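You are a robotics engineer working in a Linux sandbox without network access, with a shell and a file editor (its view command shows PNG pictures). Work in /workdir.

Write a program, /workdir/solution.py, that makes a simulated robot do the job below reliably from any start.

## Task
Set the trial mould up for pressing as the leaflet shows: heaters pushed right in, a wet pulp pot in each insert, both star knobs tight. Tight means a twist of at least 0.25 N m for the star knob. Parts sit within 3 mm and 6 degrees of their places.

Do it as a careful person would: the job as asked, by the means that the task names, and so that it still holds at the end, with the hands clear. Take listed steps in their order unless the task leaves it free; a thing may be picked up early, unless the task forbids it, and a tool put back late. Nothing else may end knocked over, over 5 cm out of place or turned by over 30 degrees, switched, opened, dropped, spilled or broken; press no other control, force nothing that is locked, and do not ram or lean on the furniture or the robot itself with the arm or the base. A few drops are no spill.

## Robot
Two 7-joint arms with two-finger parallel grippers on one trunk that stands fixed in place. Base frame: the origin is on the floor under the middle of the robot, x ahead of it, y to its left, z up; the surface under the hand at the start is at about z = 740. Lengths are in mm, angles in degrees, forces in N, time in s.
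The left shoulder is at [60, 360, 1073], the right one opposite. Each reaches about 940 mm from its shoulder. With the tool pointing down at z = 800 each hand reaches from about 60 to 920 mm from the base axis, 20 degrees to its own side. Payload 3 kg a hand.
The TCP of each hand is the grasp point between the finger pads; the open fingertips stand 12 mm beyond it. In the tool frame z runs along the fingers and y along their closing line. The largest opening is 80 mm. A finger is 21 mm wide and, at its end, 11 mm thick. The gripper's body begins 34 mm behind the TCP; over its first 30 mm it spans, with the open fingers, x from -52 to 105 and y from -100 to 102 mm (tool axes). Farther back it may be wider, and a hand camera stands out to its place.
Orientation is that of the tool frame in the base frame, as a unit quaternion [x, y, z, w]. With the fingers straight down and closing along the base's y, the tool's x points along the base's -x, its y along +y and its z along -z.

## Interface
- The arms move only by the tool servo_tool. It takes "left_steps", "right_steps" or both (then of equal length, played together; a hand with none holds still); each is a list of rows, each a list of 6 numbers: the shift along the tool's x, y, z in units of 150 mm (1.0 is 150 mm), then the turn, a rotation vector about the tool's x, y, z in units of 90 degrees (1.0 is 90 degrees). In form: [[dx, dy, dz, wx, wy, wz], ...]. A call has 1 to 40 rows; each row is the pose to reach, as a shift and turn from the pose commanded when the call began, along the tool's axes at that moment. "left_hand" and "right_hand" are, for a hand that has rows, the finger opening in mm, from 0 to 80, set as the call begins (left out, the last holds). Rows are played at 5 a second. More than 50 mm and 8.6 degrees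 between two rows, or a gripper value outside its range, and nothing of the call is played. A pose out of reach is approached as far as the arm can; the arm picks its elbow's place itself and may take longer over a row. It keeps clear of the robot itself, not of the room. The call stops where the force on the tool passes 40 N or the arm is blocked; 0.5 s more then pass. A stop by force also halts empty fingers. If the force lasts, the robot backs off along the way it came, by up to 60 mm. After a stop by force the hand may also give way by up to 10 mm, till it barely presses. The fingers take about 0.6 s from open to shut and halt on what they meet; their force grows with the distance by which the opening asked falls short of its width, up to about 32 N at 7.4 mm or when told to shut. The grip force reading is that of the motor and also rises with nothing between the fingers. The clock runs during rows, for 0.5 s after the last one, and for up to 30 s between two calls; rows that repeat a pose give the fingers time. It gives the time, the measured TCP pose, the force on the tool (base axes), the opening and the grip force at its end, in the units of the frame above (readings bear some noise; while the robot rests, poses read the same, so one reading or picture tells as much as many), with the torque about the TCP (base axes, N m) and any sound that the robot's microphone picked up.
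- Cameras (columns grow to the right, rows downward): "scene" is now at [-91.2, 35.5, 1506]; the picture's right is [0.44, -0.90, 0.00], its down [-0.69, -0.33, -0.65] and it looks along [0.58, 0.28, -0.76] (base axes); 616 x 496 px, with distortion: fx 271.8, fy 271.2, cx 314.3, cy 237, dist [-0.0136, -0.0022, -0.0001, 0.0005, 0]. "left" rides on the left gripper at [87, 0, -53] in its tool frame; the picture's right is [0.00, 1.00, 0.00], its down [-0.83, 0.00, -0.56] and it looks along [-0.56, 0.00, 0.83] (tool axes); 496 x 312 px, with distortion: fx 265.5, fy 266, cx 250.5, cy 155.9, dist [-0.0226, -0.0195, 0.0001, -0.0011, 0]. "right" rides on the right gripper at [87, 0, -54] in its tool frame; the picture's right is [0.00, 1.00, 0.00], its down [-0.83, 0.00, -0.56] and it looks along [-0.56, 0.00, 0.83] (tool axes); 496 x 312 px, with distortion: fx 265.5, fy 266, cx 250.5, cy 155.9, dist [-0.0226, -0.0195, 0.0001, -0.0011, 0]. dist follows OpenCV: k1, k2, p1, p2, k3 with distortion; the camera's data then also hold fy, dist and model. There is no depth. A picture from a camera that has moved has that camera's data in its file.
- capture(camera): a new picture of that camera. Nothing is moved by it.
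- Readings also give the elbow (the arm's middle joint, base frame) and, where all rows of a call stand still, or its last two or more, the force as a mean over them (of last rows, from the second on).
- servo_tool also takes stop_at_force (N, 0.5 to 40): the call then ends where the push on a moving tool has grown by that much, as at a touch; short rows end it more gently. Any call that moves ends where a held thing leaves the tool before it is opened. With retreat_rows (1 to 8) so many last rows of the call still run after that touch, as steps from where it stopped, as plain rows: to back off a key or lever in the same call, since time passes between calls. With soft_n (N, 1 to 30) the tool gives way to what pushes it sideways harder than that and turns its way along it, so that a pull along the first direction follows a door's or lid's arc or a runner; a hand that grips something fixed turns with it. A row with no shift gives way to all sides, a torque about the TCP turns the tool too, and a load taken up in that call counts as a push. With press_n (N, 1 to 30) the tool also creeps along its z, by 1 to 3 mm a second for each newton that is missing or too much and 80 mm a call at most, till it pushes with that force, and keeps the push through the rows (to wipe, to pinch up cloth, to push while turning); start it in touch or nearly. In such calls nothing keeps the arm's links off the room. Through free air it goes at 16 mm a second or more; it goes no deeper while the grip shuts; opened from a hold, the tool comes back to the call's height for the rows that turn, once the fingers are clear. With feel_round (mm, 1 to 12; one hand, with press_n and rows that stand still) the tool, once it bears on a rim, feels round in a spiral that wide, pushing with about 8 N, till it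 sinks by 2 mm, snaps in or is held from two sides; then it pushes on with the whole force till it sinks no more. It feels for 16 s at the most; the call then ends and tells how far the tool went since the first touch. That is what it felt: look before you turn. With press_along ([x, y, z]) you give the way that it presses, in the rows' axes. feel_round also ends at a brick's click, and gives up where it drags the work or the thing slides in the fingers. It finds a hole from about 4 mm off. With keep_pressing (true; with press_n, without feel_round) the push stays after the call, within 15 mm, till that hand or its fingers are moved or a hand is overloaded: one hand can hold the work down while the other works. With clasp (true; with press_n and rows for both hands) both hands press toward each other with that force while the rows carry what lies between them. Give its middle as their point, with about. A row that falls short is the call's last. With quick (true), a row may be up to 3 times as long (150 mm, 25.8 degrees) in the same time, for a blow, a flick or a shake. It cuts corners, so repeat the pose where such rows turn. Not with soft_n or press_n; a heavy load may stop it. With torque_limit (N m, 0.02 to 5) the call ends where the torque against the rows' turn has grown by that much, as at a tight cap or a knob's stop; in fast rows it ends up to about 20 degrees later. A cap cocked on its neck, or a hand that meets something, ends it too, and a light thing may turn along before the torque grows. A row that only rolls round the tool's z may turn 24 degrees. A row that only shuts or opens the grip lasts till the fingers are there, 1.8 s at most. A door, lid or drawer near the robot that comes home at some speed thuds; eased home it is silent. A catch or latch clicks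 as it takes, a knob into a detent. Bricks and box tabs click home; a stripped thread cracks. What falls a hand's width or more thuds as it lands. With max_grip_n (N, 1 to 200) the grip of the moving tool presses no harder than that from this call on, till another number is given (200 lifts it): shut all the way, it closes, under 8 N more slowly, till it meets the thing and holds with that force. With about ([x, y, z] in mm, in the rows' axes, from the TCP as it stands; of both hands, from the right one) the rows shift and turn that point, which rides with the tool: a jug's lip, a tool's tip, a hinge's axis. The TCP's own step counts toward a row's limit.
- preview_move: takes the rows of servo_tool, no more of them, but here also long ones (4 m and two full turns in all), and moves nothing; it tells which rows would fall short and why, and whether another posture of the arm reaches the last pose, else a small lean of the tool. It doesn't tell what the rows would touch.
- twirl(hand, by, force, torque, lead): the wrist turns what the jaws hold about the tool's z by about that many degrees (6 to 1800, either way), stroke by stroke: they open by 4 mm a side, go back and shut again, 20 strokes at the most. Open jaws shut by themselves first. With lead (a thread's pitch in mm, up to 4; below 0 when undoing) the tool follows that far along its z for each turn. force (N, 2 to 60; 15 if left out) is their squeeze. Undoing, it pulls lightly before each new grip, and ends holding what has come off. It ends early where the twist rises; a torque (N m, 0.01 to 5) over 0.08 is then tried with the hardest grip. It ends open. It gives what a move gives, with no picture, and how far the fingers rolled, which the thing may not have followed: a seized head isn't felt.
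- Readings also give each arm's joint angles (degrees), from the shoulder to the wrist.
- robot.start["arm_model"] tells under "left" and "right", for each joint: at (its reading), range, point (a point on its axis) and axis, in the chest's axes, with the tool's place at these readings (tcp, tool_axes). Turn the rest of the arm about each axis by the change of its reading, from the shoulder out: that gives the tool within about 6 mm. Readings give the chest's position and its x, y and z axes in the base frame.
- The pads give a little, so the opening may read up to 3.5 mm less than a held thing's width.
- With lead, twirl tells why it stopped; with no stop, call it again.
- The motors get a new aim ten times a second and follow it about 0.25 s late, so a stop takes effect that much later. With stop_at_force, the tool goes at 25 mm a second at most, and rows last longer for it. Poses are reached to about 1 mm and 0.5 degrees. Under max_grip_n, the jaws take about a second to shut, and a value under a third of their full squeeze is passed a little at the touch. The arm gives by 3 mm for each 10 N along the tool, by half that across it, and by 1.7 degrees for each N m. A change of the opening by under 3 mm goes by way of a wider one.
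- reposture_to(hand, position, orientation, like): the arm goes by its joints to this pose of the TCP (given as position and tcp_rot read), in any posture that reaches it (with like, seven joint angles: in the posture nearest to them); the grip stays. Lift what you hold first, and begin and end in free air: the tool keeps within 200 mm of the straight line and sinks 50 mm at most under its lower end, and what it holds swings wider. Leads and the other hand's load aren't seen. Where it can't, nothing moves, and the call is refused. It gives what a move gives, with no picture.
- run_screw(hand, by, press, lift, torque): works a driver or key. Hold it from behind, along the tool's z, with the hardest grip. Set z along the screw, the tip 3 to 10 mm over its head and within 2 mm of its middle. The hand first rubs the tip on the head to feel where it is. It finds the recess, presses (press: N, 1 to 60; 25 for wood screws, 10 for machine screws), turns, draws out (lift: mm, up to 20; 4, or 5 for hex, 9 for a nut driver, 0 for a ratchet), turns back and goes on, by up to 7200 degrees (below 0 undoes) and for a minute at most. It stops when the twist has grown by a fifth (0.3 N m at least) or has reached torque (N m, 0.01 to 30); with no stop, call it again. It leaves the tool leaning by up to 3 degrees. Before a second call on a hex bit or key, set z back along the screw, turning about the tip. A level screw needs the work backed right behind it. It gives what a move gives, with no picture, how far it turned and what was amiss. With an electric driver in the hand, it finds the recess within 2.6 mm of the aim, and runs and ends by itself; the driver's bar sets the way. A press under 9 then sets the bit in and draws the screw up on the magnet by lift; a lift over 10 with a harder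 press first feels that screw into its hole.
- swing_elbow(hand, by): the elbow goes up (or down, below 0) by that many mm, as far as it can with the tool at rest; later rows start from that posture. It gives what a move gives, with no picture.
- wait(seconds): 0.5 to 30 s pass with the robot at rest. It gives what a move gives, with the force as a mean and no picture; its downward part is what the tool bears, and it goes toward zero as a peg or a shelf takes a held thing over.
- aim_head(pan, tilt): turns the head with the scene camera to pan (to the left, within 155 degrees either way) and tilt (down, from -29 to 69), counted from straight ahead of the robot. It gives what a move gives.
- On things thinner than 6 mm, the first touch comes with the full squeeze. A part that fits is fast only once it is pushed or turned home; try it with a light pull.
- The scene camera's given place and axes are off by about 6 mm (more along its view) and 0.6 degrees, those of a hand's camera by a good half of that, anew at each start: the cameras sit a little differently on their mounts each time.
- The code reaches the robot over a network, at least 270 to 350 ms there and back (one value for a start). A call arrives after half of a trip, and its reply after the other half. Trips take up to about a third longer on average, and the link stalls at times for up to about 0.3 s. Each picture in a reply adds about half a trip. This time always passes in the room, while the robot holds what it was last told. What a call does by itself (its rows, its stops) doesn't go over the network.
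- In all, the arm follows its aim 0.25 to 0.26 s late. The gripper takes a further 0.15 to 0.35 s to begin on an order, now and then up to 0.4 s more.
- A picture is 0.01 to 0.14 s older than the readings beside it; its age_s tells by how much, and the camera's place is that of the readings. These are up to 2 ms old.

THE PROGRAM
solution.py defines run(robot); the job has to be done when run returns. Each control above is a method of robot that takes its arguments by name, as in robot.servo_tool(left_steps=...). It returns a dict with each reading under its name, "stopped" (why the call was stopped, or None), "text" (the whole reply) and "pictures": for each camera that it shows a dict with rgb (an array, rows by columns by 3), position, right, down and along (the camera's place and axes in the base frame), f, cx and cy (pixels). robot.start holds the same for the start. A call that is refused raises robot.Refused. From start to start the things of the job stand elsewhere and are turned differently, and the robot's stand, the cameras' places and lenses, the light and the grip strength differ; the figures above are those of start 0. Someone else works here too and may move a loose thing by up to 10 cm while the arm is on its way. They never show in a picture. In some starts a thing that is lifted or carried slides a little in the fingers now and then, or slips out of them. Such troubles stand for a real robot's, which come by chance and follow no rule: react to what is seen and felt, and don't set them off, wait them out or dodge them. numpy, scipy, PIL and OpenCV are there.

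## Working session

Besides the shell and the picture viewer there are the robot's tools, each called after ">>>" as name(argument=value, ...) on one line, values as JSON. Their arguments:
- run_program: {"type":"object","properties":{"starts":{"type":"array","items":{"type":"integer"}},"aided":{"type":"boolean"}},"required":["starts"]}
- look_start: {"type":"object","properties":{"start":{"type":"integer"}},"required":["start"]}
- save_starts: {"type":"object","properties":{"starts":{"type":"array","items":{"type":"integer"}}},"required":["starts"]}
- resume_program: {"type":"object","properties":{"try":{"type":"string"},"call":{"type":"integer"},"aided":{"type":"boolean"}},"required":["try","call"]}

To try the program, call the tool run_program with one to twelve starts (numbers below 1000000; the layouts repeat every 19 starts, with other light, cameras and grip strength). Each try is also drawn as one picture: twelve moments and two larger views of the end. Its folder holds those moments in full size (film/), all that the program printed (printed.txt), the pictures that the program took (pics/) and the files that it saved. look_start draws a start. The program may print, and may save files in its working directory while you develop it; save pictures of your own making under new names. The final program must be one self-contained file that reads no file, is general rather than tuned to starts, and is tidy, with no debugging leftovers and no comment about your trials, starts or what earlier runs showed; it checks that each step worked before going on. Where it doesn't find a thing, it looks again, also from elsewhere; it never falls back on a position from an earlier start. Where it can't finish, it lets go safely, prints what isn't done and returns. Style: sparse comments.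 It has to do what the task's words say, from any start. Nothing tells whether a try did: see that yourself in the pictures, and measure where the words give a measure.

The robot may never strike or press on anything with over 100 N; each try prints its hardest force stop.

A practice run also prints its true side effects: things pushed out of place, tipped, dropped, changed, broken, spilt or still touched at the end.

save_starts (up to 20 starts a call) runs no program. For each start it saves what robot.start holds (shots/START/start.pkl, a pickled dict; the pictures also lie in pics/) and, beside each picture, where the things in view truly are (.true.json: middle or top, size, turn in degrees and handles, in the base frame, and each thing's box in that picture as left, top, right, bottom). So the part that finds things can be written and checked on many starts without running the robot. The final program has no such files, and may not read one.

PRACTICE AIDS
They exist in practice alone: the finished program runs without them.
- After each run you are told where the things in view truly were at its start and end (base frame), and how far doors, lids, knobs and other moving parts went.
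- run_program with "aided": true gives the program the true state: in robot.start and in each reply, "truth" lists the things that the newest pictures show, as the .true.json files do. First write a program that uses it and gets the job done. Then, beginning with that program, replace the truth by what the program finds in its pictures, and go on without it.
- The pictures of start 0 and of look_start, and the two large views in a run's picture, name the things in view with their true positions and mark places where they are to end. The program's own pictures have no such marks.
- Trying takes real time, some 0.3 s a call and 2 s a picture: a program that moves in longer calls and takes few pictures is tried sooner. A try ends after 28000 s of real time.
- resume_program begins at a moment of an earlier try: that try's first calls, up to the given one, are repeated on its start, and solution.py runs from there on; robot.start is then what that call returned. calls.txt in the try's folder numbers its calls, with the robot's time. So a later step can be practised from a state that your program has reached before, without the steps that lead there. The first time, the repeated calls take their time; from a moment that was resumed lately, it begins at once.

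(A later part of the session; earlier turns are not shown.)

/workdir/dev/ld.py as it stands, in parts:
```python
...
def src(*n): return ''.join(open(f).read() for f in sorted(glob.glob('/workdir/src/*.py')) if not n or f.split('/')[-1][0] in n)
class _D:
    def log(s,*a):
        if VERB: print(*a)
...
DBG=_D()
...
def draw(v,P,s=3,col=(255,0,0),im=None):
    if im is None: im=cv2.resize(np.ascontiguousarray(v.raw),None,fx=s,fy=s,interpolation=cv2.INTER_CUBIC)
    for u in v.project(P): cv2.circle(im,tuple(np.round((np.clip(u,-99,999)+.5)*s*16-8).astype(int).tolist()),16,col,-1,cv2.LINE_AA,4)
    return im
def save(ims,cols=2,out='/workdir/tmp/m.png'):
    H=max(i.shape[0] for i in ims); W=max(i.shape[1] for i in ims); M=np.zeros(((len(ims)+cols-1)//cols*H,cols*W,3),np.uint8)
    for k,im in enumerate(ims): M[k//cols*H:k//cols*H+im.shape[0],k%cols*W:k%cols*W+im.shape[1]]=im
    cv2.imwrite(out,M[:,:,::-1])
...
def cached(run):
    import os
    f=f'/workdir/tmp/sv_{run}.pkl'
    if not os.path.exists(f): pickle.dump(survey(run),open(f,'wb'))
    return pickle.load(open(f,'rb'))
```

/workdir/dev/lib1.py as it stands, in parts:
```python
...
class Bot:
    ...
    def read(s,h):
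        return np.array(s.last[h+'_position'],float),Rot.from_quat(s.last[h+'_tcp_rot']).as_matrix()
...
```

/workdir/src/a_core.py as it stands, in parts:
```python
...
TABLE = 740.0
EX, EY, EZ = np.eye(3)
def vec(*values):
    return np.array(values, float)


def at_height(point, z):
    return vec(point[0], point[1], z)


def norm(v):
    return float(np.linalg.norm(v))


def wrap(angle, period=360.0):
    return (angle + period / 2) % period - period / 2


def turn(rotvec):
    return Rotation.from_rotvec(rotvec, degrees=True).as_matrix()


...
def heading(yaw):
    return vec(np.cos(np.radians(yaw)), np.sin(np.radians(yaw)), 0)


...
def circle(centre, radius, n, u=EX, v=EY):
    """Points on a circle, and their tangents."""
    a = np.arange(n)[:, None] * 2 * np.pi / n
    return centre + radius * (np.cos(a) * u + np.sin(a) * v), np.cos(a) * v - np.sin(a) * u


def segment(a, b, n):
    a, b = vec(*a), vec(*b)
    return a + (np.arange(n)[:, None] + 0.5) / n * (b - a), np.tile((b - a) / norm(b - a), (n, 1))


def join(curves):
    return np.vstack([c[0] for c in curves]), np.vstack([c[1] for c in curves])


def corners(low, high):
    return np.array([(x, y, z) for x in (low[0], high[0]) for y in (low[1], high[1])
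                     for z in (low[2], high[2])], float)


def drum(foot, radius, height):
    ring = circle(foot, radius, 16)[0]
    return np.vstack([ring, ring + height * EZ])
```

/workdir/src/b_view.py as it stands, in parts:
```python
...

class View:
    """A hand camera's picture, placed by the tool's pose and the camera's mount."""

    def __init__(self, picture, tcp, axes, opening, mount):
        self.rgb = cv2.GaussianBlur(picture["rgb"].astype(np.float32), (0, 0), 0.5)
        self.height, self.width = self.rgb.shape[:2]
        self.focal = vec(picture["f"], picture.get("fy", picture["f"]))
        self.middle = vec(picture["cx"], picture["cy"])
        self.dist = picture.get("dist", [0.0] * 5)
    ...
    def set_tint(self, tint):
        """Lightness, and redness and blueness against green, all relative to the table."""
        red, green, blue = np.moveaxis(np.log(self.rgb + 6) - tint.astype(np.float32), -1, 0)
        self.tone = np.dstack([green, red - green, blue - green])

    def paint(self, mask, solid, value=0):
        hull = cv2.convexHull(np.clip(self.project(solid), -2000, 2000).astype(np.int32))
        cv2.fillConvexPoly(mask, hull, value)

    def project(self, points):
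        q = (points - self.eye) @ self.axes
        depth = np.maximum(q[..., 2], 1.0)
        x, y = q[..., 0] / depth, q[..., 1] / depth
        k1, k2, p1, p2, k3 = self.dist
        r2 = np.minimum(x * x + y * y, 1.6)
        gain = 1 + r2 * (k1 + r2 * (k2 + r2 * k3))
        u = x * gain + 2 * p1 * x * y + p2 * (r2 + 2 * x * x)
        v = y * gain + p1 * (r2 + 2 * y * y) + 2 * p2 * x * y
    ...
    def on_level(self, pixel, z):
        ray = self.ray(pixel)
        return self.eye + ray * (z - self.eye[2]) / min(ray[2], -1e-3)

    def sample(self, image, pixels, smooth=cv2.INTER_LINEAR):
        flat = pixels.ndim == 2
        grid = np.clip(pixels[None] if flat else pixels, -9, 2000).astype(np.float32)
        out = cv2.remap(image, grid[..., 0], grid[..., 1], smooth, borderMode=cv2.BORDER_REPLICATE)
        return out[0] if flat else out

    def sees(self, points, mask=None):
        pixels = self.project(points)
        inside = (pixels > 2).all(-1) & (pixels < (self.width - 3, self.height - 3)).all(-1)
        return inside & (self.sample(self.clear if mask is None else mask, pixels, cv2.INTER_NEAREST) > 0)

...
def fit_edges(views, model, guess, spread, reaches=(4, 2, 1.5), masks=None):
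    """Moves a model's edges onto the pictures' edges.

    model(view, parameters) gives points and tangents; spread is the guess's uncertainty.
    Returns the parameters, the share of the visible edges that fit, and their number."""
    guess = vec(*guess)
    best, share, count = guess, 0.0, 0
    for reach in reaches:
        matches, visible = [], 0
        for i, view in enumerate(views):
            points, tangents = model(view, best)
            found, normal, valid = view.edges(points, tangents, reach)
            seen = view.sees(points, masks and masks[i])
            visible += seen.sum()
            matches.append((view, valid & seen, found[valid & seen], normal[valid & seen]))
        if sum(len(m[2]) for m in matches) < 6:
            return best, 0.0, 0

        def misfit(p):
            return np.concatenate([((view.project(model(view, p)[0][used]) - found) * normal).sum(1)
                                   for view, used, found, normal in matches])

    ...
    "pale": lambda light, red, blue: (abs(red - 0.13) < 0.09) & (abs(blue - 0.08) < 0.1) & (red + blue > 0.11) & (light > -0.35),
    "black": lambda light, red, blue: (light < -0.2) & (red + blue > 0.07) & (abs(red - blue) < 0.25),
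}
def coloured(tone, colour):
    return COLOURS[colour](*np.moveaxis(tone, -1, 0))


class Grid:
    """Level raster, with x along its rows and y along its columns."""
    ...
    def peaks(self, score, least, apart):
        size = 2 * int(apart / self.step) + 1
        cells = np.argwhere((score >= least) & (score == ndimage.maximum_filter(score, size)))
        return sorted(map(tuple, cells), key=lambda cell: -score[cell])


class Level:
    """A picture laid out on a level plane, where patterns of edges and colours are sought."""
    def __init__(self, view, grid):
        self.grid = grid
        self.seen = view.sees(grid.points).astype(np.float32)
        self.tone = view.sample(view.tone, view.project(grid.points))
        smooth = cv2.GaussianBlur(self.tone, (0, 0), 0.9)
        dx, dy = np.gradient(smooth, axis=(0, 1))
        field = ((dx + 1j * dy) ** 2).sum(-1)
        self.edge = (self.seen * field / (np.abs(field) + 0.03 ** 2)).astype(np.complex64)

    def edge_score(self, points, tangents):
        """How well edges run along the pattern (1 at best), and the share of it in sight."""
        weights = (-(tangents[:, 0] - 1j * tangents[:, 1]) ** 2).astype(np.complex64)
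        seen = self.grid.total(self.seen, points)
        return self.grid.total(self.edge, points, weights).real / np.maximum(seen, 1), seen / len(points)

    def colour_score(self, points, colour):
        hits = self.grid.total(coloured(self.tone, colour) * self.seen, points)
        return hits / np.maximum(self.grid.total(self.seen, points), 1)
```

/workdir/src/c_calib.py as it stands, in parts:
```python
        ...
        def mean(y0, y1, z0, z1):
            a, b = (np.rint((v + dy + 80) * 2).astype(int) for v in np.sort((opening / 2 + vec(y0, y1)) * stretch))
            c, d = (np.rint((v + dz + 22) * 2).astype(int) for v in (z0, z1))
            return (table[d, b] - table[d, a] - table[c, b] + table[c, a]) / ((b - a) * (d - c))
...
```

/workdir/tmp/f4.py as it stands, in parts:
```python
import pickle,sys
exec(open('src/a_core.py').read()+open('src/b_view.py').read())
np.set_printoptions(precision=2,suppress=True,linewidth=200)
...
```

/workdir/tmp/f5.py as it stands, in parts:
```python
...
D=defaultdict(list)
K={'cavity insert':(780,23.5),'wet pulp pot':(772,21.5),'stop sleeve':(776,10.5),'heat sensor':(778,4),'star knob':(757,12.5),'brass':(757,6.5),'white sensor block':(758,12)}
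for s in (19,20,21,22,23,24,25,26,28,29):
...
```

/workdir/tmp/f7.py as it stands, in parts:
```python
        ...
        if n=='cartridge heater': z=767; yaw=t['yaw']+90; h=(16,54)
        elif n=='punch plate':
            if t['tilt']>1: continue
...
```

View /workdir/tmp/m.png

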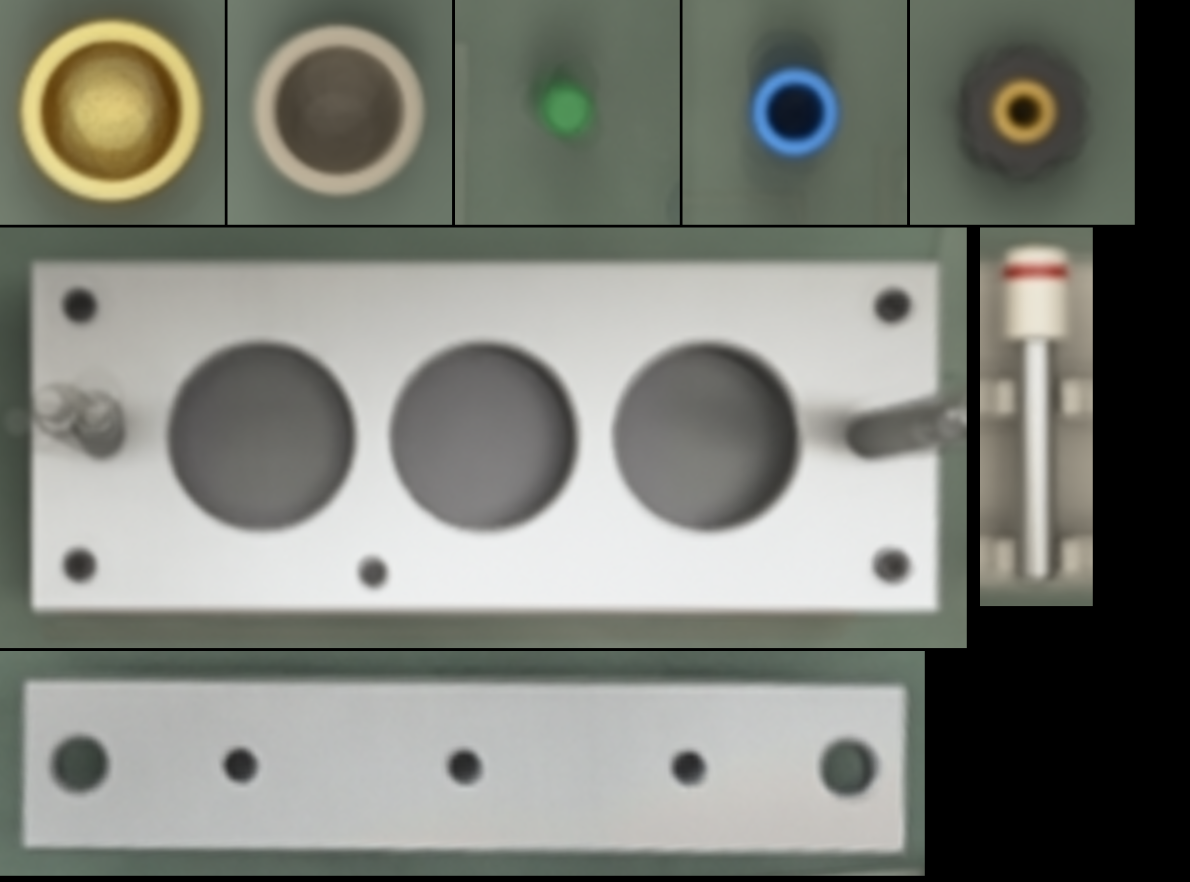

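```bash
cd /workdir; python3 - <<'E'
s=open('src/b_view.py').read()
s=s.replace('''            seen = view.sees(points, masks and masks[i])
''','''            seen = view.sees(points, masks and masks[i]) & tangents.any(1)
''')
s=s.replace('''    model(view, parameters) gives points and tangents; spread is the guess's uncertainty.
''','''    model(view, parameters) gives points and tangents (zero where hidden); spread is the guess's uncertainty.
''')
s=s.replace('''        self.tone = np.dstack([green, red - green, blue - green])
''','''        self.tone = np.dstack([green, red - green, blue - green])
        field = edge_field(self.tone, 0.7)
        self.field = np.dstack([field.real, field.imag])

    def support(self, points, tangents):
        """How well the picture's edges run along a model's (1 at best), and the share in sight."""
        pixels = self.project(points)
        du, dv = (self.project(points + 0.2 * tangents) - pixels).T
        doubled = 2 * np.arctan2(du, dv)
        agreement = -(self.sample(self.field, pixels) * np.c_[np.cos(doubled), np.sin(doubled)]).sum(1)
        facing = tangents.any(1)
        seen = self.sees(points) & facing
        return agreement[seen].sum() / max(seen.sum(), 1), seen.sum() / max(facing.sum(), 1)
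''')
s=s.replace('''class View:''','''def edge_field(tone, blur):
    """Edge strength (0 to 1) and doubled gradient angle, as complex numbers."""
    down, across = np.gradient(cv2.GaussianBlur(tone, (0, 0), blur), axis=(0, 1))
    field = ((down + 1j * across) ** 2).sum(-1)
    return (field / (np.abs(field) + 0.03 ** 2)).astype(np.complex64)


class View:''')
s=s.replace('''        smooth = cv2.GaussianBlur(self.tone, (0, 0), 0.9)
        dx, dy = np.gradient(smooth, axis=(0, 1))
        field = ((dx + 1j * dy) ** 2).sum(-1)
        self.edge = (self.seen * field / (np.abs(field) + 0.03 ** 2)).astype(np.complex64)
''','''        self.edge = self.seen * edge_field(self.tone, 0.9)
''')
s=s.replace('''    "black":''','''    "steel": lambda light, red, blue: (abs(red - 0.11) < 0.09) & (blue > 0.03) & (blue < 0.2) & (red - blue < 0.07),
    "black":''')
open('src/b_view.py','w').write(s)
E
cat > src/d_find.py <<'E'
# ---------------------------------------------------------------- parts

@dataclass(frozen=True)
class Kind:
    name: str
    count: int
    radius: float         # half of what the fingers hold
    height: float
    grip: float           # TCP above the part's place
    opening: float
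    rims: tuple = ()      # radii of the round edges on its top
    colours: tuple = ()   # (radius, colour) on its top


HEATER = Kind("heater", 3, 9, 9, 0, 36)
SENSOR = Kind("sensor", 1, 7.5, 38, 28, 36, (6.8,), ((3.5, "green"),))
INSERT = Kind("insert", 3, 26, 40, 30, 72, (20, 25.6), ((23, "brass"), (16, "brass")))
POT = Kind("pot", 3, 24, 32, 31, 66, (18.4, 24), ((21.2, "pulp"),))
SLEEVE = Kind("sleeve", 2, 12.5, 36, 30, 45, (8.1, 12), ((10, "blue"),))
PLATE = Kind("punch plate", 1, 24, 0, -6.5, 68)
KNOB = Kind("star knob", 2, 19, 17, 14, 56, (4.4, 8.6), ((6.5, "brass"), (13, "black")))
ROUND = SENSOR, INSERT, POT, SLEEVE, KNOB

CRADLE_AXIS, LYING_AXIS = 764.0, 749.0
HEAD_BACK, HEATER_TIP = 13.0, 83.0


@dataclass(eq=False)
class Part:
    """`place` is a round part's foot, a heater's head, or the middle of the plate's top face."""
    kind: Kind
    place: np.ndarray
    score: float = 1.0
    yaw: float = 0.0
    pitch: float = 0.0
    roll: float = 0.0

    @property
    def axes(self):
        return turn(self.yaw * EZ) @ turn(self.pitch * EY) @ turn(self.roll * EX)

    @property
    def tipped(self):
        return abs(self.roll) > 25

    def solid(self, margin=0.0):
        """Points whose hull holds the part."""
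        if self.kind is HEATER:
            box = corners((-HEAD_BACK - margin, -9 - margin, -9), (HEATER_TIP + margin, 9 + margin, 9 + margin))
        elif self.kind is PLATE:
            box = np.vstack([corners((-126 - margin, -24 - margin, -10 - margin), (126 + margin, 24 + margin, margin)),
                             corners((-77 - margin, -12 - margin, -39), (77 + margin, 12 + margin, -39))])
        else:
            box = drum(np.zeros(3), self.kind.radius + margin, self.kind.height + margin)
        return self.place + box @ self.axes.T

    def top(self):
        """Points all over the part's upper side."""
        if self.kind is HEATER:
            points = np.vstack([Grid(vec(0, 0, 9), (12, 8), 4).points.reshape(-1, 3),
                                Grid(vec(48, 0, 6), (35, 5), 5).points.reshape(-1, 3)])
        elif self.kind is PLATE:
            face = Grid(np.zeros(3), (126, 24), 6).points.reshape(-1, 3)
            points = np.vstack([face, face - 10 * EZ] + [circle(vec(x, 0, -39), 12, 8)[0] for x in (-64, 0, 64)])
        else:
            points = np.vstack([circle(self.kind.height * EZ, r, int(1.5 * r) + 4)[0]
                                for r in np.arange(self.kind.radius, 0, -7)])
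        return self.place + points @ self.axes.T


def distinct(parts, apart):
    kept = []
    for part in sorted(parts, key=lambda p: -p.score):
        if all(norm((part.place - other.place)[:2]) > apart for other in kept):
            kept.append(part)
    return kept


def field_of_view(view, z, step, reach=330):
    """A raster over what a picture shows of a level, out to `reach` from under the camera."""
    coarse = Grid(at_height(view.eye, z), reach, 10).points
    shown = coarse[view.sees(coarse) & (np.linalg.norm((coarse - view.eye)[..., :2], axis=-1) < reach)]
    low, high = shown.min(0), shown.max(0)
    return Grid((low + high) / 2, (high - low)[:2] / 2 + 20, step)


def rim_edges(kind, foot):
    return join([circle(foot + kind.height * EZ, r, 16 + int(r)) for r in kind.rims])


def find_round(view, kind, foot=TABLE, around=None, span=20):
    """Upright parts of a kind with their foot at a given height."""
    top, step = foot + kind.height, 1.0 if kind.radius < 20 else 1.5
    grid = field_of_view(view, top, step) if around is None else Grid(at_height(around, top), span + 30, step)
    level = Level(view, grid)
    colour = np.mean([level.colour_score(circle(0, r, 16)[0], c) for r, c in kind.colours], axis=0)
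    if colour.max() < 0.6:
        return []
    edge, seen = level.edge_score(*rim_edges(kind, np.zeros(3)))
    score = edge * np.minimum(colour / 0.8, 1) * (colour > 0.6) * (seen > 0.6) * np.sqrt(seen)
    parts = [Part(kind, at_height(grid.points[cell], foot), float(score[cell]))
             for cell in grid.peaks(score, 0.42, 8)]
    return [p for p in distinct(parts, 1.6 * kind.radius) if around is None or norm((p.place - around)[:2]) < span]


def refine_round(views, part):
    place, share, _ = fit_edges(views, lambda view, p: rim_edges(part.kind, at_height(p, part.place[2])),
                                part.place[:2], 3.0, (3, 1.5))
    return Part(part.kind, at_height(place, part.place[2]), share)


def heater_edges(view, p):
    """Outline and red band of a heater with its head at p[:3], pointing toward p[3]."""
    head, axis = p[:3], heading(p[3])
    side = np.cross(axis, view.eye - head)
    side /= norm(side)
    front = np.cross(side, axis)
    edges = []
    for sign in (-1, 1):
        edges += [segment(head - 3 * axis + 8.8 * sign * side, head + 12 * axis + 8.8 * sign * side, 6),
                  segment(head + 20 * axis + 6 * sign * side, head + 78 * axis + 6 * sign * side, 16)]
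    angles = np.radians(np.linspace(-60, 60, 9))[:, None]
    for along in (-8.2, -4.6):
        edges.append((head + along * axis + 9 * (np.cos(angles) * front + np.sin(angles) * side),
                      np.cos(angles) * side - np.sin(angles) * front))
    return join(edges)


def find_heaters(view):
    count, _, stats, centres = cv2.connectedComponentsWithStats(coloured(view.tone, "red") * view.clear)
    found = []
    for area, pixel in zip(stats[1:, cv2.CC_STAT_AREA], centres[1:]):
        band = view.on_level(pixel, CRADLE_AXIS + 5)
        distance = norm(band - view.eye)
        if distance > 480 or not 12 < area * (distance / view.focal[0]) ** 2 < 170:
            continue

        def rating(yaw, z):
            ray = view.ray(pixel)
            head = view.on_level(pixel, z + 6 * abs(ray[2]) / norm(ray)) + 6 * ray / norm(ray) + 6.4 * heading(yaw)
            score, seen = view.support(*heater_edges(view, np.r_[at_height(head, z), yaw]))
            return Part(HEATER, at_height(head, z), score * np.sqrt(seen), yaw)

        best = max((rating(yaw, CRADLE_AXIS) for yaw in range(-180, 180, 3)), key=lambda part: part.score)
        if best.score > 0.35:
            found.append(best)
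    return distinct(found, 15)


def refine_heater(views, part):
    z = part.place[2]
    p, share, _ = fit_edges(views, lambda view, q: heater_edges(view, vec(q[0], q[1], z, q[2])),
                            (*part.place[:2], part.yaw), vec(2, 2, 3), (3, 1.5))
    return Part(HEATER, vec(p[0], p[1], z), share, p[2])


def plate_face():
    outline = [segment((-122, y, 0), (122, y, 0), 24) for y in (-23.8, 23.8)]
    outline += [segment((x, -21, 0), (x, 21, 0), 8) for x in (-125.7, 125.7)]
    marks = [circle(vec(x, 0, 0), r, 12) for x, r in ((-110, 8.3), (-64, 4.5), (0, 4.5), (64, 4.5), (110, 8.3))]
    return join(outline), join(marks)


def plate_edges(view, p):
    axes = Part(PLATE, p[:3], 0, *p[3:]).axes
    eye = (view.eye - p[:3]) @ axes
    facing = eye / norm(eye)
    outline, (marks, tangents) = plate_face()
    edges = [(outline[0], outline[1] * ((eye[2] > 0) | ((outline[0] * eye)[:, 1:2] > 23.7 ** 2))),
             (marks, tangents * (facing[2] > 0.3))]
    for side in (-1, 1):
        lower, tangents = segment((-122, 23.8 * side, -10), (122, 23.8 * side, -10), 16)
        edges.append((lower, tangents * (facing[1] * side > 0.35)))
    points, tangents = join(edges)
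    return p[:3] + points @ axes.T, tangents @ axes.T


def match_pattern(level, pattern, inside, colour, yaws):
    """The best place and yaw on a level for a pattern of edges around a coloured area."""
    best = 0.0, None, None
    for yaw in yaws:
        back = turn(yaw * EZ).T
        edge, seen = level.edge_score(pattern[0] @ back, pattern[1] @ back)
        score = edge * np.sqrt(seen) * (seen > 0.55) * level.colour_score(inside @ back, colour)
        cell = np.unravel_index(score.argmax(), score.shape)
        if score[cell] > best[0]:
            best = float(score[cell]), level.grid.points[cell], float(yaw)
    return best


def refine_plate(views, part):
    spread = vec(4, 4, 1, 3, 0.5, 2) if part.tipped else vec(4, 4, 4, 3, 2, 2)
    p, share, count = fit_edges(views, plate_edges, (*part.place, part.yaw, part.pitch, part.roll), spread, (4, 2.5, 1.5))
    return Part(PLATE, p[:3], share * min(1, count / 60), *p[3:])


# ---------------------------------------------------------------- the mould's base

BASE_TOP = 792.0
POCKETS, POSTS, SENSOR_HOLE = (-64.0, 0.0, 64.0), (-110.0, 110.0), (-38.0, -32.0)


def base_face(pockets):
    edges = [segment((x, -125, -0.7), (x, 125, -0.7), 24) for x in (-49.8, 49.8)]
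    edges += [segment((-46, y, -0.7), (46, y, -0.7), 12) for y in (-129.6, 129.6)]
    edges += [circle(vec(x, y, 0), 4.7, 16) for x in (-37, 37) for y in (-116, 116)]
    return join(edges + [circle(vec(0, y, 0), 27.1, 24) for y in pockets])


class Base:
    """The mould's base: x runs along the heater bores, y along the row of pockets."""

    def __init__(self, centre, yaw):
        self.centre, self.yaw = at_height(centre, 0), yaw
        self.fitted = []

    def point(self, x, y, z):
        return self.centre + turn(self.yaw * EZ) @ vec(x, y, z)

    def local(self, point):
        return (point - self.centre) @ turn(self.yaw * EZ)

    def parts(self):
        return [Part(kind, self.point(*seat), yaw=self.yaw + 90 * (kind is PLATE)) for kind, seat in self.fitted]

    def solids(self, margin=0.0):
        """What stands on the base."""
        posts = [drum(self.point(0, y, BASE_TOP), 8 + margin, 55 + margin) for y in POSTS]
        return posts + [part.solid(margin) for part in self.parts() if part.kind is not HEATER]

    def block(self, margin=0.0):
        box = corners((-54 - margin, -132 - margin, TABLE), (54 + margin, 132 + margin, BASE_TOP + margin))
        return np.array([self.point(*corner) for corner in box])

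    def top(self):
        face = Grid(vec(0, 0, BASE_TOP), (52, 130), 6.5).points.reshape(-1, 3) @ turn(self.yaw * EZ).T + self.centre
        posts = [circle(self.point(0, y, z), r, 8)[0] for y in POSTS for z, r in ((815, 8), (834, 8), (847, 4))]
        return np.vstack([face, *posts, *(part.top() for part in self.parts())])

    def refit(self, views, reaches=(4, 2, 1.5)):
        """Corrects the pose from pictures; False where they don't show the base here."""
        face = base_face([y for y in POCKETS if not any(kind is INSERT and seat[1] == y for kind, seat in self.fitted)])
        masks = [view.clear.copy() for view in views]
        for view, mask in zip(views, masks):
            for solid in self.solids(2.5):
                view.paint(mask, solid)

        def model(view, p):
            back = turn(p[2] * EZ).T
            return face[0] @ back + vec(p[0], p[1], BASE_TOP + p[3]), face[1] @ back

        p, share, count = fit_edges(views, model, (*self.centre[:2], self.yaw, 0), vec(5, 5, 2, 0.5), reaches, masks)
        DBG.log("base fit", p, round(share, 2), count)  #DBG
        if share < 0.6 or count < 35:
            return False
        self.centre, self.yaw = vec(p[0], p[1], 0), p[2]
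        return True


def find_base(views, pockets=POCKETS):
    """Candidates for the base's pose, the best first."""
    inside = np.array([(x, y, 0) for x in (-44, 44) for y in range(-100, 101, 25)], float)
    found = [match_pattern(Level(view, field_of_view(view, BASE_TOP, 2.5)), base_face(pockets), inside, "steel",
                           range(-45, 46, 3)) for view in views]
    return [(place, yaw) for score, place, yaw in sorted(found, key=lambda f: -f[0]) if score > 0.25]


E
cat > tmp/t1.py <<'E'
exec(open('dev/ld.py').read()); exec(src('a','b','c','d'))
np.set_printoptions(precision=1,suppress=True,linewidth=200)
N={'cavity insert':INSERT,'wet pulp pot':POT,'stop sleeve':SLEEVE,'heat sensor':SENSOR,'star knob':KNOB,'cartridge heater':HEATER}
from collections import defaultdict
best=defaultdict(list); false=defaultdict(list); err=defaultdict(list); tm=defaultdict(float)
for s in range(19,29):
    V,T=cached(f'020_start{s}')
    for v in V: v.set_tint(v.tint)
    for n,k in N.items():
        tr=[vec(*t['centre'])-(35*heading(t['yaw']+90) if k is HEATER else 0) for t in T if t['name']==n]; sc=[[] for t in tr]
        for i,v in enumerate(V):
            t0=time.time(); F=find_heaters(v) if k is HEATER else find_round(v,k); tm[n]+=time.time()-t0
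            for p in F:
                d=[norm((p.place-t)[:2]) for t in tr]; j=int(np.argmin(d))
                if d[j]<8:
                    sc[j].append(p.score); q=refine_heater([v],p) if k is HEATER else refine_round([v],p); err[n].append([*(q.place-tr[j])[:2],q.score]+([wrap(q.yaw-90-[t for t in T if t['name']==n][j]['yaw'])] if k is HEATER else []))
                else: false[n].append((s,i,p.place[:2].round().tolist(),round(p.score,2),round(d[j])))
        best[n]+=[(round(max(x+[0]),2),len(x)) for x in sc]
for n in N:
    e=np.array(err[n]); print(n,'t',round(tm[n]/120,3),'worst',sorted(best[n])[:4],'err',e.mean(0),e.std(0),np.abs(e).max(0),np.percentile(e[:,2],[0,5,50]),'\n   false',len(false[n]),sorted(false[n],key=lambda f:-f[3])[:6])
E
python3 tmp/t1.py
```

```text
cavity insert t 0.035 worst [(0.92, 2), (0.93, 2), (0.93, 2), (0.93, 3)] err [-0.3 -0.6  0.9] [1.3 1.9 0.2] [6.8 6.7 1. ] [0.4 0.5 1. ] 
   false 13 [(24, 2, [390.0, 600.0], 0.62, 36), (26, 8, [379.0, 401.0], 0.58, 35), (28, 0, [511.0, 314.0], 0.58, 20), (24, 9, [418.0, 295.0], 0.56, 33), (28, 2, [538.0, 610.0], 0.55, 36), (28, 11, [507.0, 281.0], 0.55, 38)]
wet pulp pot t 0.035 worst [(0.95, 4), (0.96, 2), (0.96, 3), (0.96, 3)] err [-0.4 -0.6  1. ] [1.  0.9 0. ] [2.3 3.6 1. ] [1. 1. 1.] 
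   false 34 [(20, 3, [591.0, -86.0], 0.6, 414), (20, 7, [608.0, -56.0], 0.57, 391), (20, 3, [556.0, -41.0], 0.55, 362), (20, 7, [576.0, -11.0], 0.55, 338), (28, 3, [556.0, -80.0], 0.54, 510), (22, 1, [500.0, -157.0], 0.53, 548)]
stop sleeve t 0.069 worst [(0.89, 2), (0.93, 2), (0.93, 3), (0.97, 1)] err [0.2 0.1 1. ] [1.2 1.  0.1] [5.3 4.2 1. ] [0.6 0.8 1. ] 
   false 36 [(28, 4, [770.0, 229.0], 0.67, 23), (28, 7, [768.0, 201.0], 0.65, 27), (20, 5, [725.0, -111.0], 0.64, 22), (20, 9, [713.0, -80.0], 0.64, 32), (21, 9, [629.0, -59.0], 0.63, 24), (25, 4, [766.0, 340.0], 0.63, 22)]
heat sensor t 0.059 worst [(0.88, 2), (0.89, 2), (0.91, 4), (0.92, 1)] err [-0.4  0.1  0.9] [1.3 1.5 0.1] [3.1 2.9 1. ] [0.6 0.7 0.9] 
   false 14 [(25, 7, [747.0, -101.0], 0.69, 15), (24, 9, [659.0, 93.0], 0.64, 13), (19, 4, [551.0, 112.0], 0.63, 15), (22, 7, [734.0, -160.0], 0.62, 17), (26, 9, [514.0, -133.0], 0.61, 15), (26, 11, [505.0, -135.0], 0.6, 18)]
star knob t 0.083 worst [(0.94, 2), (0.96, 2), (0.96, 2), (0.96, 3)] err [-0.1  0.2  1. ] [1.3 1.1 0. ] [3.9 2.9 1. ] [1. 1. 1.] 
   false 3 [(24, 0, [508.0, 371.0], 0.51, 454), (22, 4, [901.0, 193.0], 0.49, 374), (24, 4, [806.0, 232.0], 0.44, 358)]
cartridge heater t 0.106 worst [(np.float64(0.57), 4), (np.float64(0.6), 2), (np.float64(0.61), 3), (np.float64(0.63), 2)] err [ 0.4  0.   0.8 -0.5] [1.6 1.5 0.1 4. ] [ 5.2  8.4  1.  13.5] [0.6 0.6 0.7] 
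   false 110 [(23, 0, [449.0, 60.0], np.float64(0.72), 186), (25, 8, [549.0, 357.0], np.float64(0.7), 260), (19, 9, [507.0, 176.0], np.float64(0.69), 103), (25, 9, [548.0, 347.0], np.float64(0.68), 251), (23, 2, [461.0, 234.0], np.float64(0.67), 328), (27, 2, [461.0, 234.0], np.float64(0.66), 356)]
```

```bash
cd /workdir; python3 - <<'E'
s=open('src/d_find.py').read()
s=s.replace("for cell in grid.peaks(score, 0.42, 8)]","for cell in grid.peaks(score, 0.68, 8)]").replace("distinct(parts, 1.6 * kind.radius)","distinct(parts, max(1.6 * kind.radius, 24))")
a=s.index("def find_heaters"); b=s.index("def refine_heater")
s=s[:a]+'''def rate_heater(view, head, yaw):
    score, seen = view.support(*heater_edges(view, np.r_[head, yaw]))
    axis = heading(yaw)
    front = np.cross(np.cross(axis, view.eye - head), axis)
    skin = head + 9 * front / norm(front) + vec(-6.4, 0, 4, 8)[:, None] * axis
    tone = view.sample(view.tone, view.project(skin))
    white = coloured(tone[1:], "pale") & (tone[1:, 0] > tone[0, 0] + 0.15)
    return Part(HEATER, head, float(score * np.sqrt(seen) * white.mean()), float(yaw))


def find_heaters(view, z=CRADLE_AXIS):
    _, _, stats, centres = cv2.connectedComponentsWithStats(coloured(view.tone, "red") * view.clear)
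    found = []
    for area, pixel in zip(stats[1:, cv2.CC_STAT_AREA], centres[1:]):
        ray = view.ray(pixel) / norm(view.ray(pixel))
        band = view.on_level(pixel, z - 6.5 * ray[2]) + 6.5 * ray
        distance = norm(band - view.eye)
        if distance > 480 or not 12 < area * (distance / view.focal[0]) ** 2 < 170:
            continue
        best = max((rate_heater(view, band + 6.4 * heading(yaw), yaw) for yaw in range(-180, 180, 6)),
                   key=lambda part: part.score)
        if best.score > 0.3:
            found.append(max((rate_heater(view, band + 6.4 * heading(yaw) + shift * heading(yaw + 90), yaw)
                              for yaw in best.yaw + np.arange(-6, 6.1, 1) for shift in (-1.6, -0.8, 0, 0.8, 1.6)),
                             key=lambda part: part.score))
    return [part for part in distinct(found, 15) if part.score > 0.45]


'''+s[b:]
open('src/d_find.py','w').write(s)
E
sed -i "s/^N={.*/N={'cartridge heater':HEATER}/" tmp/t1.py; python3 tmp/t1.py
cat > tmp/t2.py <<'E'
exec(open('dev/ld.py').read()); exec(src('a','b','c','d'))
ims=[]
for s in (19,20,23,24,26,28):
    V,T=cached(f'020_start{s}')
    for v in V: v.set_tint(v.tint)
    c=np.mean([t['centre'] for t in T if t['name']=='cartridge heater'],0)
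    for v in sorted(V,key=lambda v:norm(v.project(c)-[248,130]))[:2]:
        im=draw(v,np.zeros((0,3)),4)
        for p in find_heaters(v):
            q=refine_heater([v],p); draw(v,heater_edges(v,np.r_[q.place,q.yaw])[0],4,im=im)
        u=np.clip((v.project(c)*4).astype(int),(330,240),(1984-330,1248-240)); ims.append(im[u[1]-240:u[1]+240,u[0]-330:u[0]+330])
save(ims,3)
E
python3 tmp/t2.py
```

```text
cartridge heater t 0.092 worst [(0.62, 2), (0.63, 2), (0.64, 2), (0.64, 3)] err [ 0.2 -0.2  0.8  0.1] [1.5 1.1 0.1 3.4] [ 5.1  4.   1.  13. ] [0.5 0.6 0.7] 
   false 2 [(28, 5, [609.0, 45.0], 0.59, 131), (24, 1, [387.0, 35.0], 0.56, 9)]
```

View /workdir/tmp/m.png

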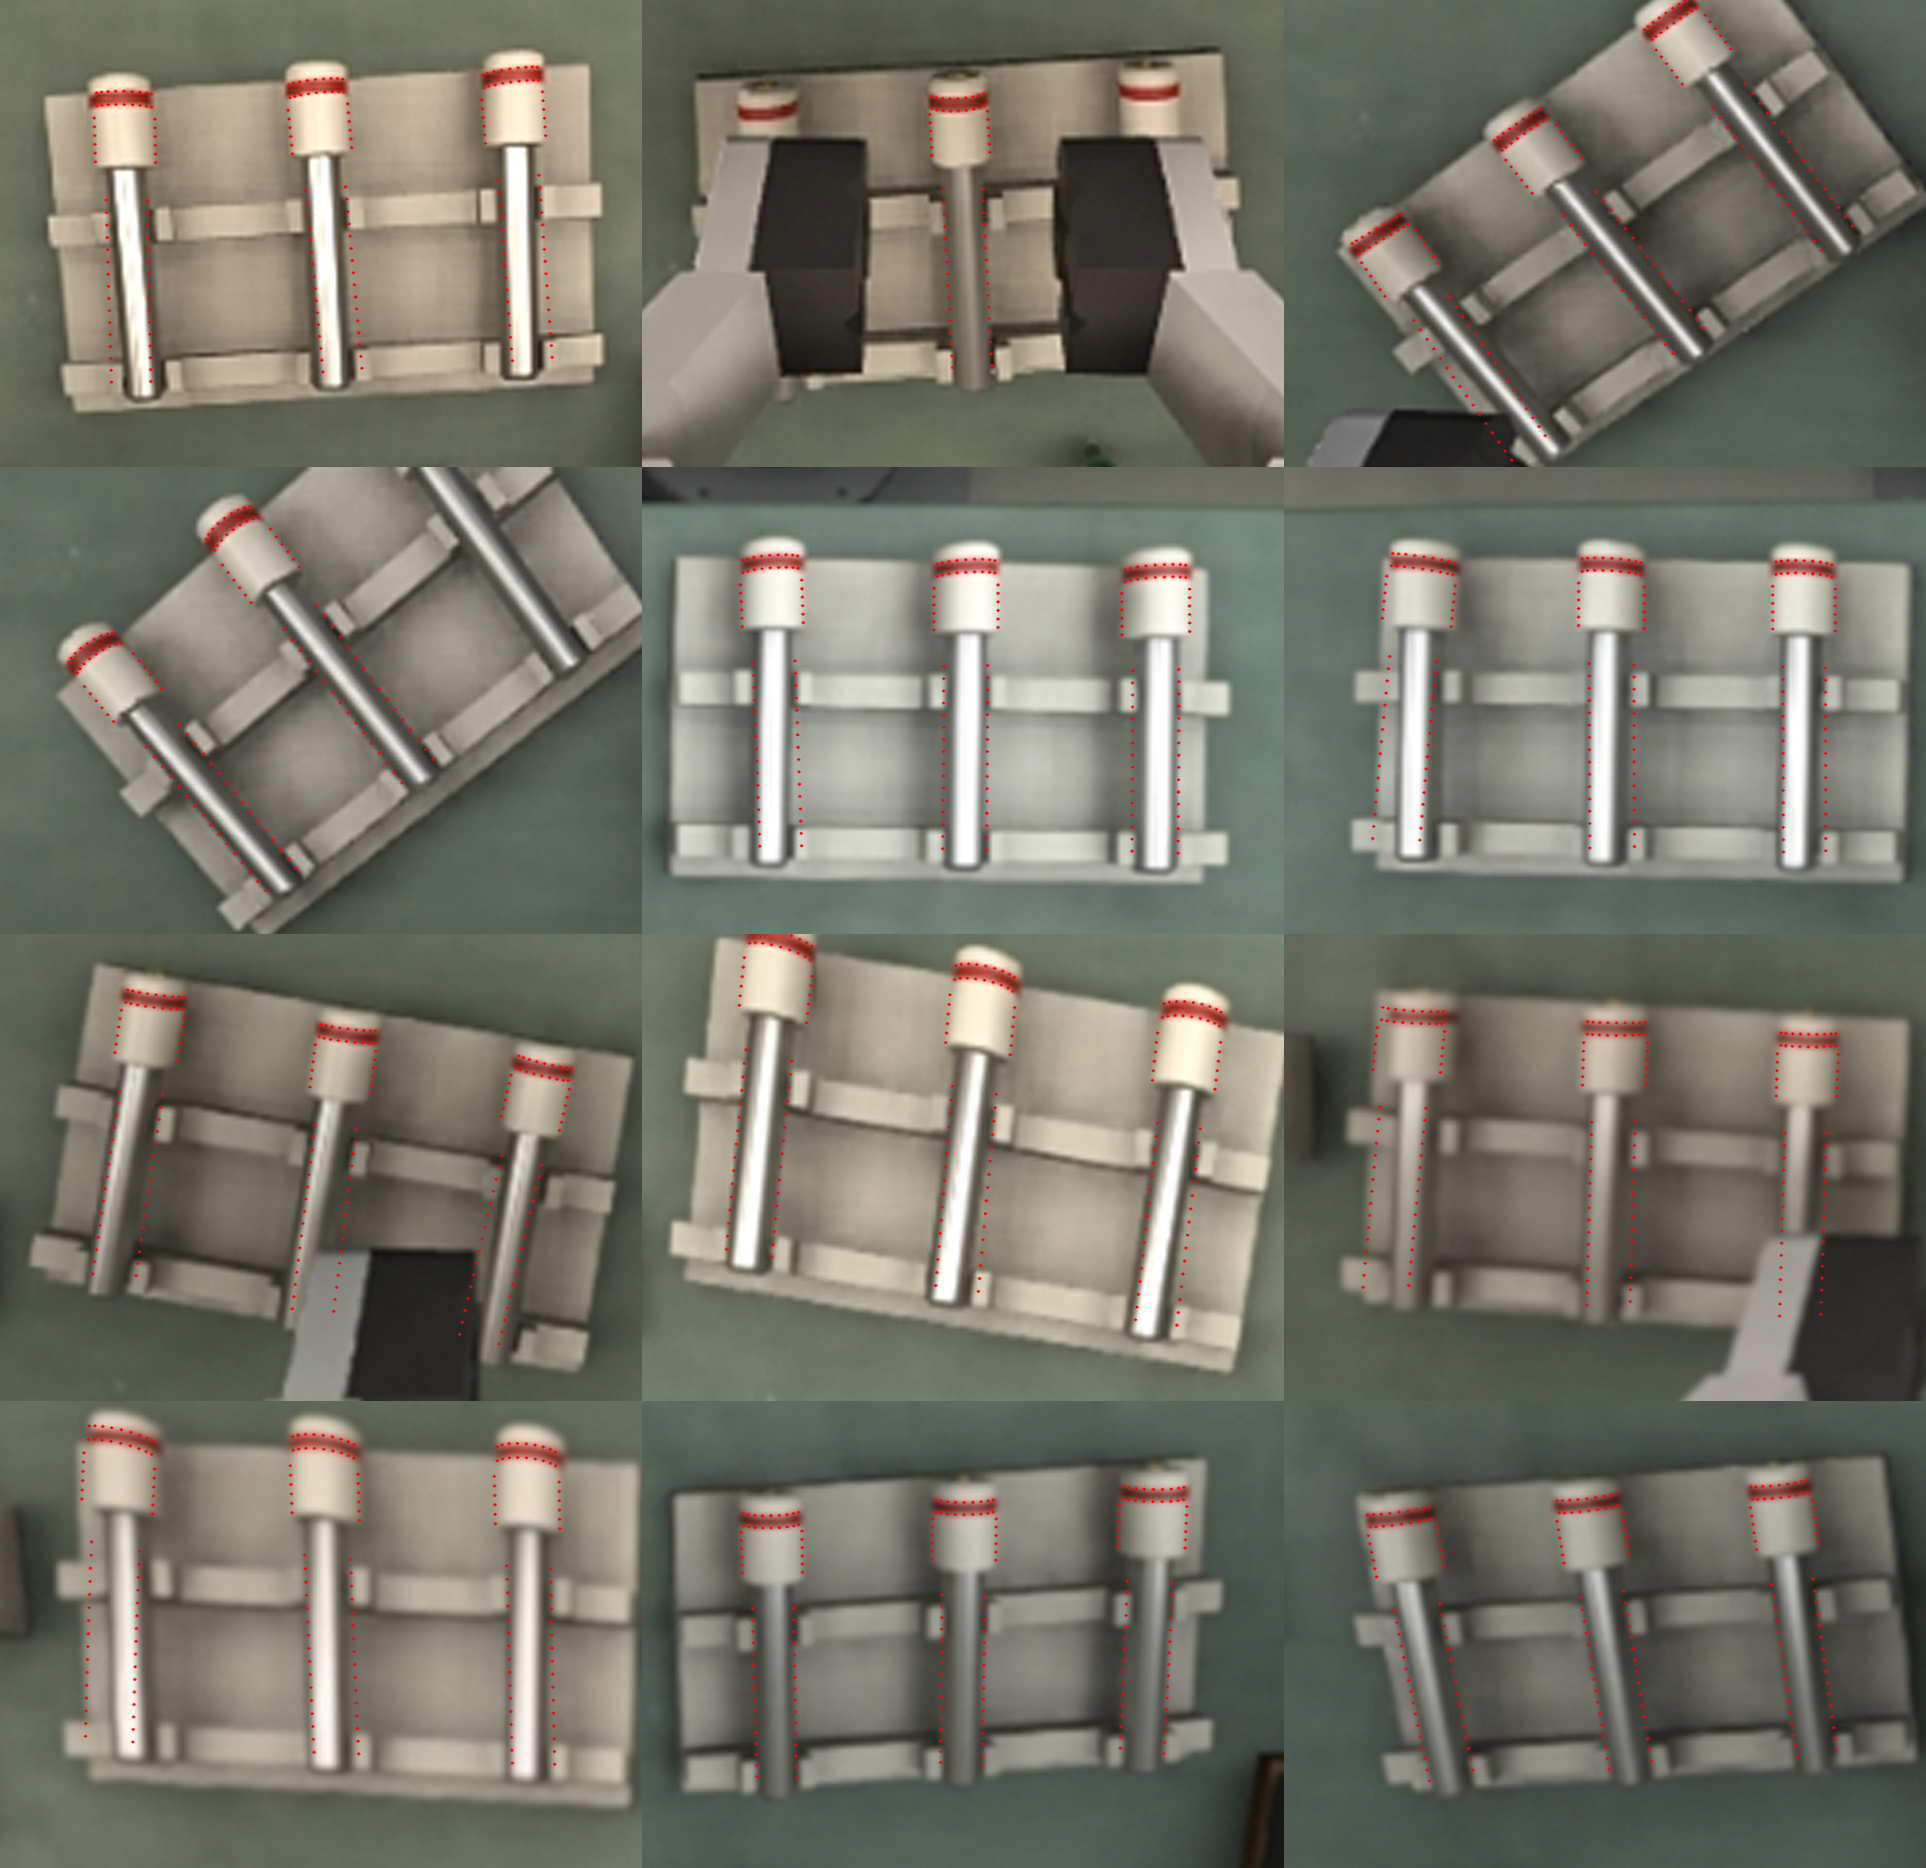

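```bash
cd /workdir; python3 - <<'E'
s=open('src/d_find.py').read()
a=s.index("def heater_edges"); b=s.index("def plate_face")
s=s[:a]+'''def heater_frame(view, head, yaw):
    """Along a heater, across it as the camera sees it, and toward the camera."""
    axis = heading(yaw)
    side = np.cross(axis, view.eye - head)
    side /= norm(side)
    return axis, side, np.cross(side, axis)


def heater_edges(view, head, yaw, shaft=False):
    axis, side, front = heater_frame(view, head, yaw)
    lines = [(-3, 12, 8.8, 6)] + [(20, 78, 5, 12)] * shaft
    edges = [segment(head + a * axis + sign * r * side, head + b * axis + sign * r * side, n)
             for a, b, r, n in lines for sign in (-1, 1)]
    angles = np.radians(np.linspace(-60, 60, 9))[:, None]
    for along in (-8.2, -4.6):
        edges.append((head + along * axis + 9 * (np.cos(angles) * front + np.sin(angles) * side),
                      np.cos(angles) * side - np.sin(angles) * front))
    return join(edges)


def rate_heater(view, head, yaw, shaft=True):
    score, seen = view.support(*heater_edges(view, head, yaw, shaft))
    axis, _, front = heater_frame(view, head, yaw)
    tone = view.sample(view.tone, view.project(head + 9 * front + vec(-6.4, 0, 4, 8)[:, None] * axis))
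    white = coloured(tone[1:], "pale") & (tone[1:, 0] > tone[0, 0] + 0.15)
    return float(score * seen * white.mean())


def shaft_sharpness(view, head, yaw):
    """Largest where the stripes of the shiny shaft run along `yaw`."""
    axis, side, _ = heater_frame(view, head, yaw)
    strip = head + np.arange(18, 80, 2.0)[:, None, None] * axis + np.arange(-9, 9.1, 0.5)[:, None] * side
    seen = view.sees(strip).all(1)
    if seen.sum() < 12:
        return 0.0
    return float((np.diff(view.sample(view.tone, view.project(strip))[seen, :, 0].mean(0)) ** 2).sum())


def red_bands(view, z):
    """Middles of the heaters' red bands, if their axes lie at the height z."""
    _, _, stats, centres = cv2.connectedComponentsWithStats(coloured(view.tone, "red") * view.clear)
    for area, pixel in zip(stats[1:, cv2.CC_STAT_AREA], centres[1:]):
        ray = view.ray(pixel) / norm(view.ray(pixel))
        band = view.on_level(pixel, z - 6.5 * ray[2]) + 6.5 * ray
        distance = norm(band - view.eye)
        if distance < 480 and 12 < area * (distance / view.focal[0]) ** 2 < 170:
            yield band


def refine_head(view, head, yaw):
    p, _, _ = fit_edges([view], lambda _, q: heater_edges(view, at_height(q, head[2]), yaw), head[:2], 2.0, (3, 1.5))
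    return at_height(p, head[2])


def find_heaters(view, z=CRADLE_AXIS):
    found = []
    for band in red_bands(view, z):
        score, yaw = max((rate_heater(view, band + 6.4 * heading(yaw), yaw), yaw) for yaw in range(-180, 180, 6))
        if score < 0.3:
            continue
        sharp, yaw = max((shaft_sharpness(view, band + 6.4 * heading(a), a), a) for a in yaw + np.arange(-14, 14.1, 0.4))
        head = refine_head(view, band + 6.4 * heading(yaw), yaw)
        score = rate_heater(view, head, yaw)
        if sharp > 0 and score > 0.45:
            found.append(Part(HEATER, head, score, float(yaw)))
    return distinct(found, 15)


'''+s[b:]
s=s.replace('''# ---------------------------------------------------------------- the mould's base''','''def find_plate(views, keep_out):
    """The punch plate, lying on its punches or tipped onto a long edge; None if it isn't seen."""
    outline, marks = plate_face()
    face = np.array([(x, y, 0) for x in range(-100, 101, 40) for y in (-15, 15)], float)
    rim = join([segment((-122, y, 0), (122, y, 0), 24) for y in (-4.6, 4.6)]
               + [segment((x, -3, 0), (x, 3, 0), 3) for x in (-126, 126)])
    for tipped in (False, True):
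        pattern, inside = (rim, face[::2] * EX) if tipped else (join([outline, marks]), face)
        guesses = []
        for view in views:
            level = Level(view, field_of_view(view, 786.0 if tipped else 782.0, 2.5))
            for solid in keep_out:
                level.blank(view, solid)
            score, place, yaw = match_pattern(level, pattern, inside, "steel", np.arange(-90, 90, 2.5))
            if score > 0.25 and tipped:
                guesses += [Part(PLATE, place - 14 * heading(a + 90) - 20 * EZ, score, a, 0, 67) for a in (yaw, yaw + 180)]
            elif score > 0.25:
                guesses.append(Part(PLATE, place, score, yaw))
        plates = [refine_plate(views, guess) for guess in sorted(guesses, key=lambda g: -g.score)[:6]]
        DBG.log("plates", [(p.place.round(), round(p.score, 2), np.round([p.yaw, p.pitch, p.roll])) for p in plates])  #DBG
        best = max(plates, key=lambda plate: plate.score, default=None)
        if best and best.score > 0.6:
            return best
    return None


# ---------------------------------------------------------------- the mould's base''')
s=s.replace('''    best = 0.0, None, None
    for yaw in yaws:
''','''    best = 0.0, None, None
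    area = (coloured(level.tone, colour) * level.seen).sum() * level.grid.step ** 2
    for yaw in yaws if area > 1500 else ():
''')
open('src/d_find.py','w').write(s)
s=open('src/b_view.py').read()
s=s.replace('''    def edge_score(self''','''    def blank(self, view, solid):
        """Leaves out what a known solid covers."""
        mask = np.ones_like(view.clear)
        view.paint(mask, solid)
        outside = view.sees(self.grid.points, mask)
        self.seen *= outside
        self.edge *= outside

    def edge_score(self''')
open('src/b_view.py','w').write(s)
E
sed -i 's/q=refine_heater(\[v\],p) if k is HEATER/q=p if k is HEATER/' tmp/t1.py; python3 tmp/t1.py
cat > tmp/t3.py <<'E'
exec(open('dev/ld.py').read()); exec(src('a','b','c','d'))
np.set_printoptions(precision=1,suppress=True,linewidth=200)
VERB=len(sys.argv)>1
for s in range(19,29):
    V,T=cached(f'020_start{s}')
    for v in V: v.set_tint(v.tint)
    t0=time.time(); C=find_base(V); t1=time.time(); b=Base(*C[0]); ok=b.refit(V,(5,3,1.5)); t2=time.time()
    p=find_plate(V,[b.block(3)]); t3=time.time()
    tp=[t for t in T if t['name']=='punch plate'][0]
    print(s,len(C),ok,b.centre,round(b.yaw,2),'t',round(t1-t0,1),round(t2-t1,1),round(t3-t2,1),'plate',p and (p.place+p.axes@[0,0,-19.5]-tp['centre'],round(wrap(p.yaw-tp['yaw'],180),1),np.round([p.pitch,p.roll],1),tp['tilt'],round(p.score,2)))
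E
python3 tmp/t3.py
```

```text
cartridge heater t 0.097 worst [(0.73, 2), (0.73, 4), (0.74, 1), (0.74, 2)] err [ 0.5 -0.2  0.7  0.2] [0.9 1.  0.1 0.9] [2.6 2.6 0.8 4.4] [0.5 0.6 0.7] 
   false 0 []
19 4 True [554.9 299.5   0. ] -0.18 t 2.8 0.1 7.3 plate (array([ 1.1, -0.8, -0.3]), np.float64(0.3), array([0.1, 2.2]), 0, np.float64(0.91))
20 4 True [604.8 200.    0. ] 0.11 t 3.3 0.2 13.3 plate (array([-1.6, -0.3, -0. ]), np.float64(-0.5), array([-0.2, 66.4]), 65, np.float64(0.84))
21 4 True [606.  150.2   0. ] 0.11 t 3.1 0.1 5.7 plate (array([ 0.4,  0.3, -0.9]), np.float64(0.1), array([-2.5, -0.9]), 2, np.float64(0.94))
22 4 True [604.5 150.8   0. ] 0.1 t 3.1 0.1 7.6 plate (array([-0.6, -1.1, -1.6]), np.float64(0.4), array([-0.2, -0.7]), 0, np.float64(0.96))
23 2 True [506.1 100.    0. ] 0.15 t 3.1 0.2 8.2 plate (array([ 0.4, -0.3, -0.4]), np.float64(0.7), array([-0.2,  0.1]), 0, np.float64(0.78))
24 4 True [554.9 249.8   0. ] -0.0 t 3.2 0.1 11.8 plate (array([-0.1,  1.4,  0.2]), np.float64(0.5), array([ 0. , 70.5]), 69, np.float64(0.94))
25 4 True [604.  350.2   0. ] 0.19 t 2.9 0.1 5.0 plate (array([-2.2,  0.2, -0. ]), np.float64(0.5), array([0.6, 0.3]), 0, np.float64(0.93))
26 2 True [504.6 200.3   0. ] 0.07 t 2.8 0.1 6.6 plate (array([ 0.5,  0.3, -0.8]), np.float64(-0.4), array([-0.1,  0.3]), 0, np.float64(0.93))
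27 2 True [505.4 100.1   0. ] 0.05 t 3.2 0.1 7.7 plate (array([ 0.6, -0.4, -0.1]), np.float64(0.2), array([2.1, 1.2]), 3, np.float64(0.95))
28 4 True [654.7 150.3   0. ] -0.01 t 3.1 0.1 5.6 plate (array([ 0.4, -2.1, -0.7]), np.float64(0.2), array([ 1.9, -0.9]), 2, np.float64(0.92))
```

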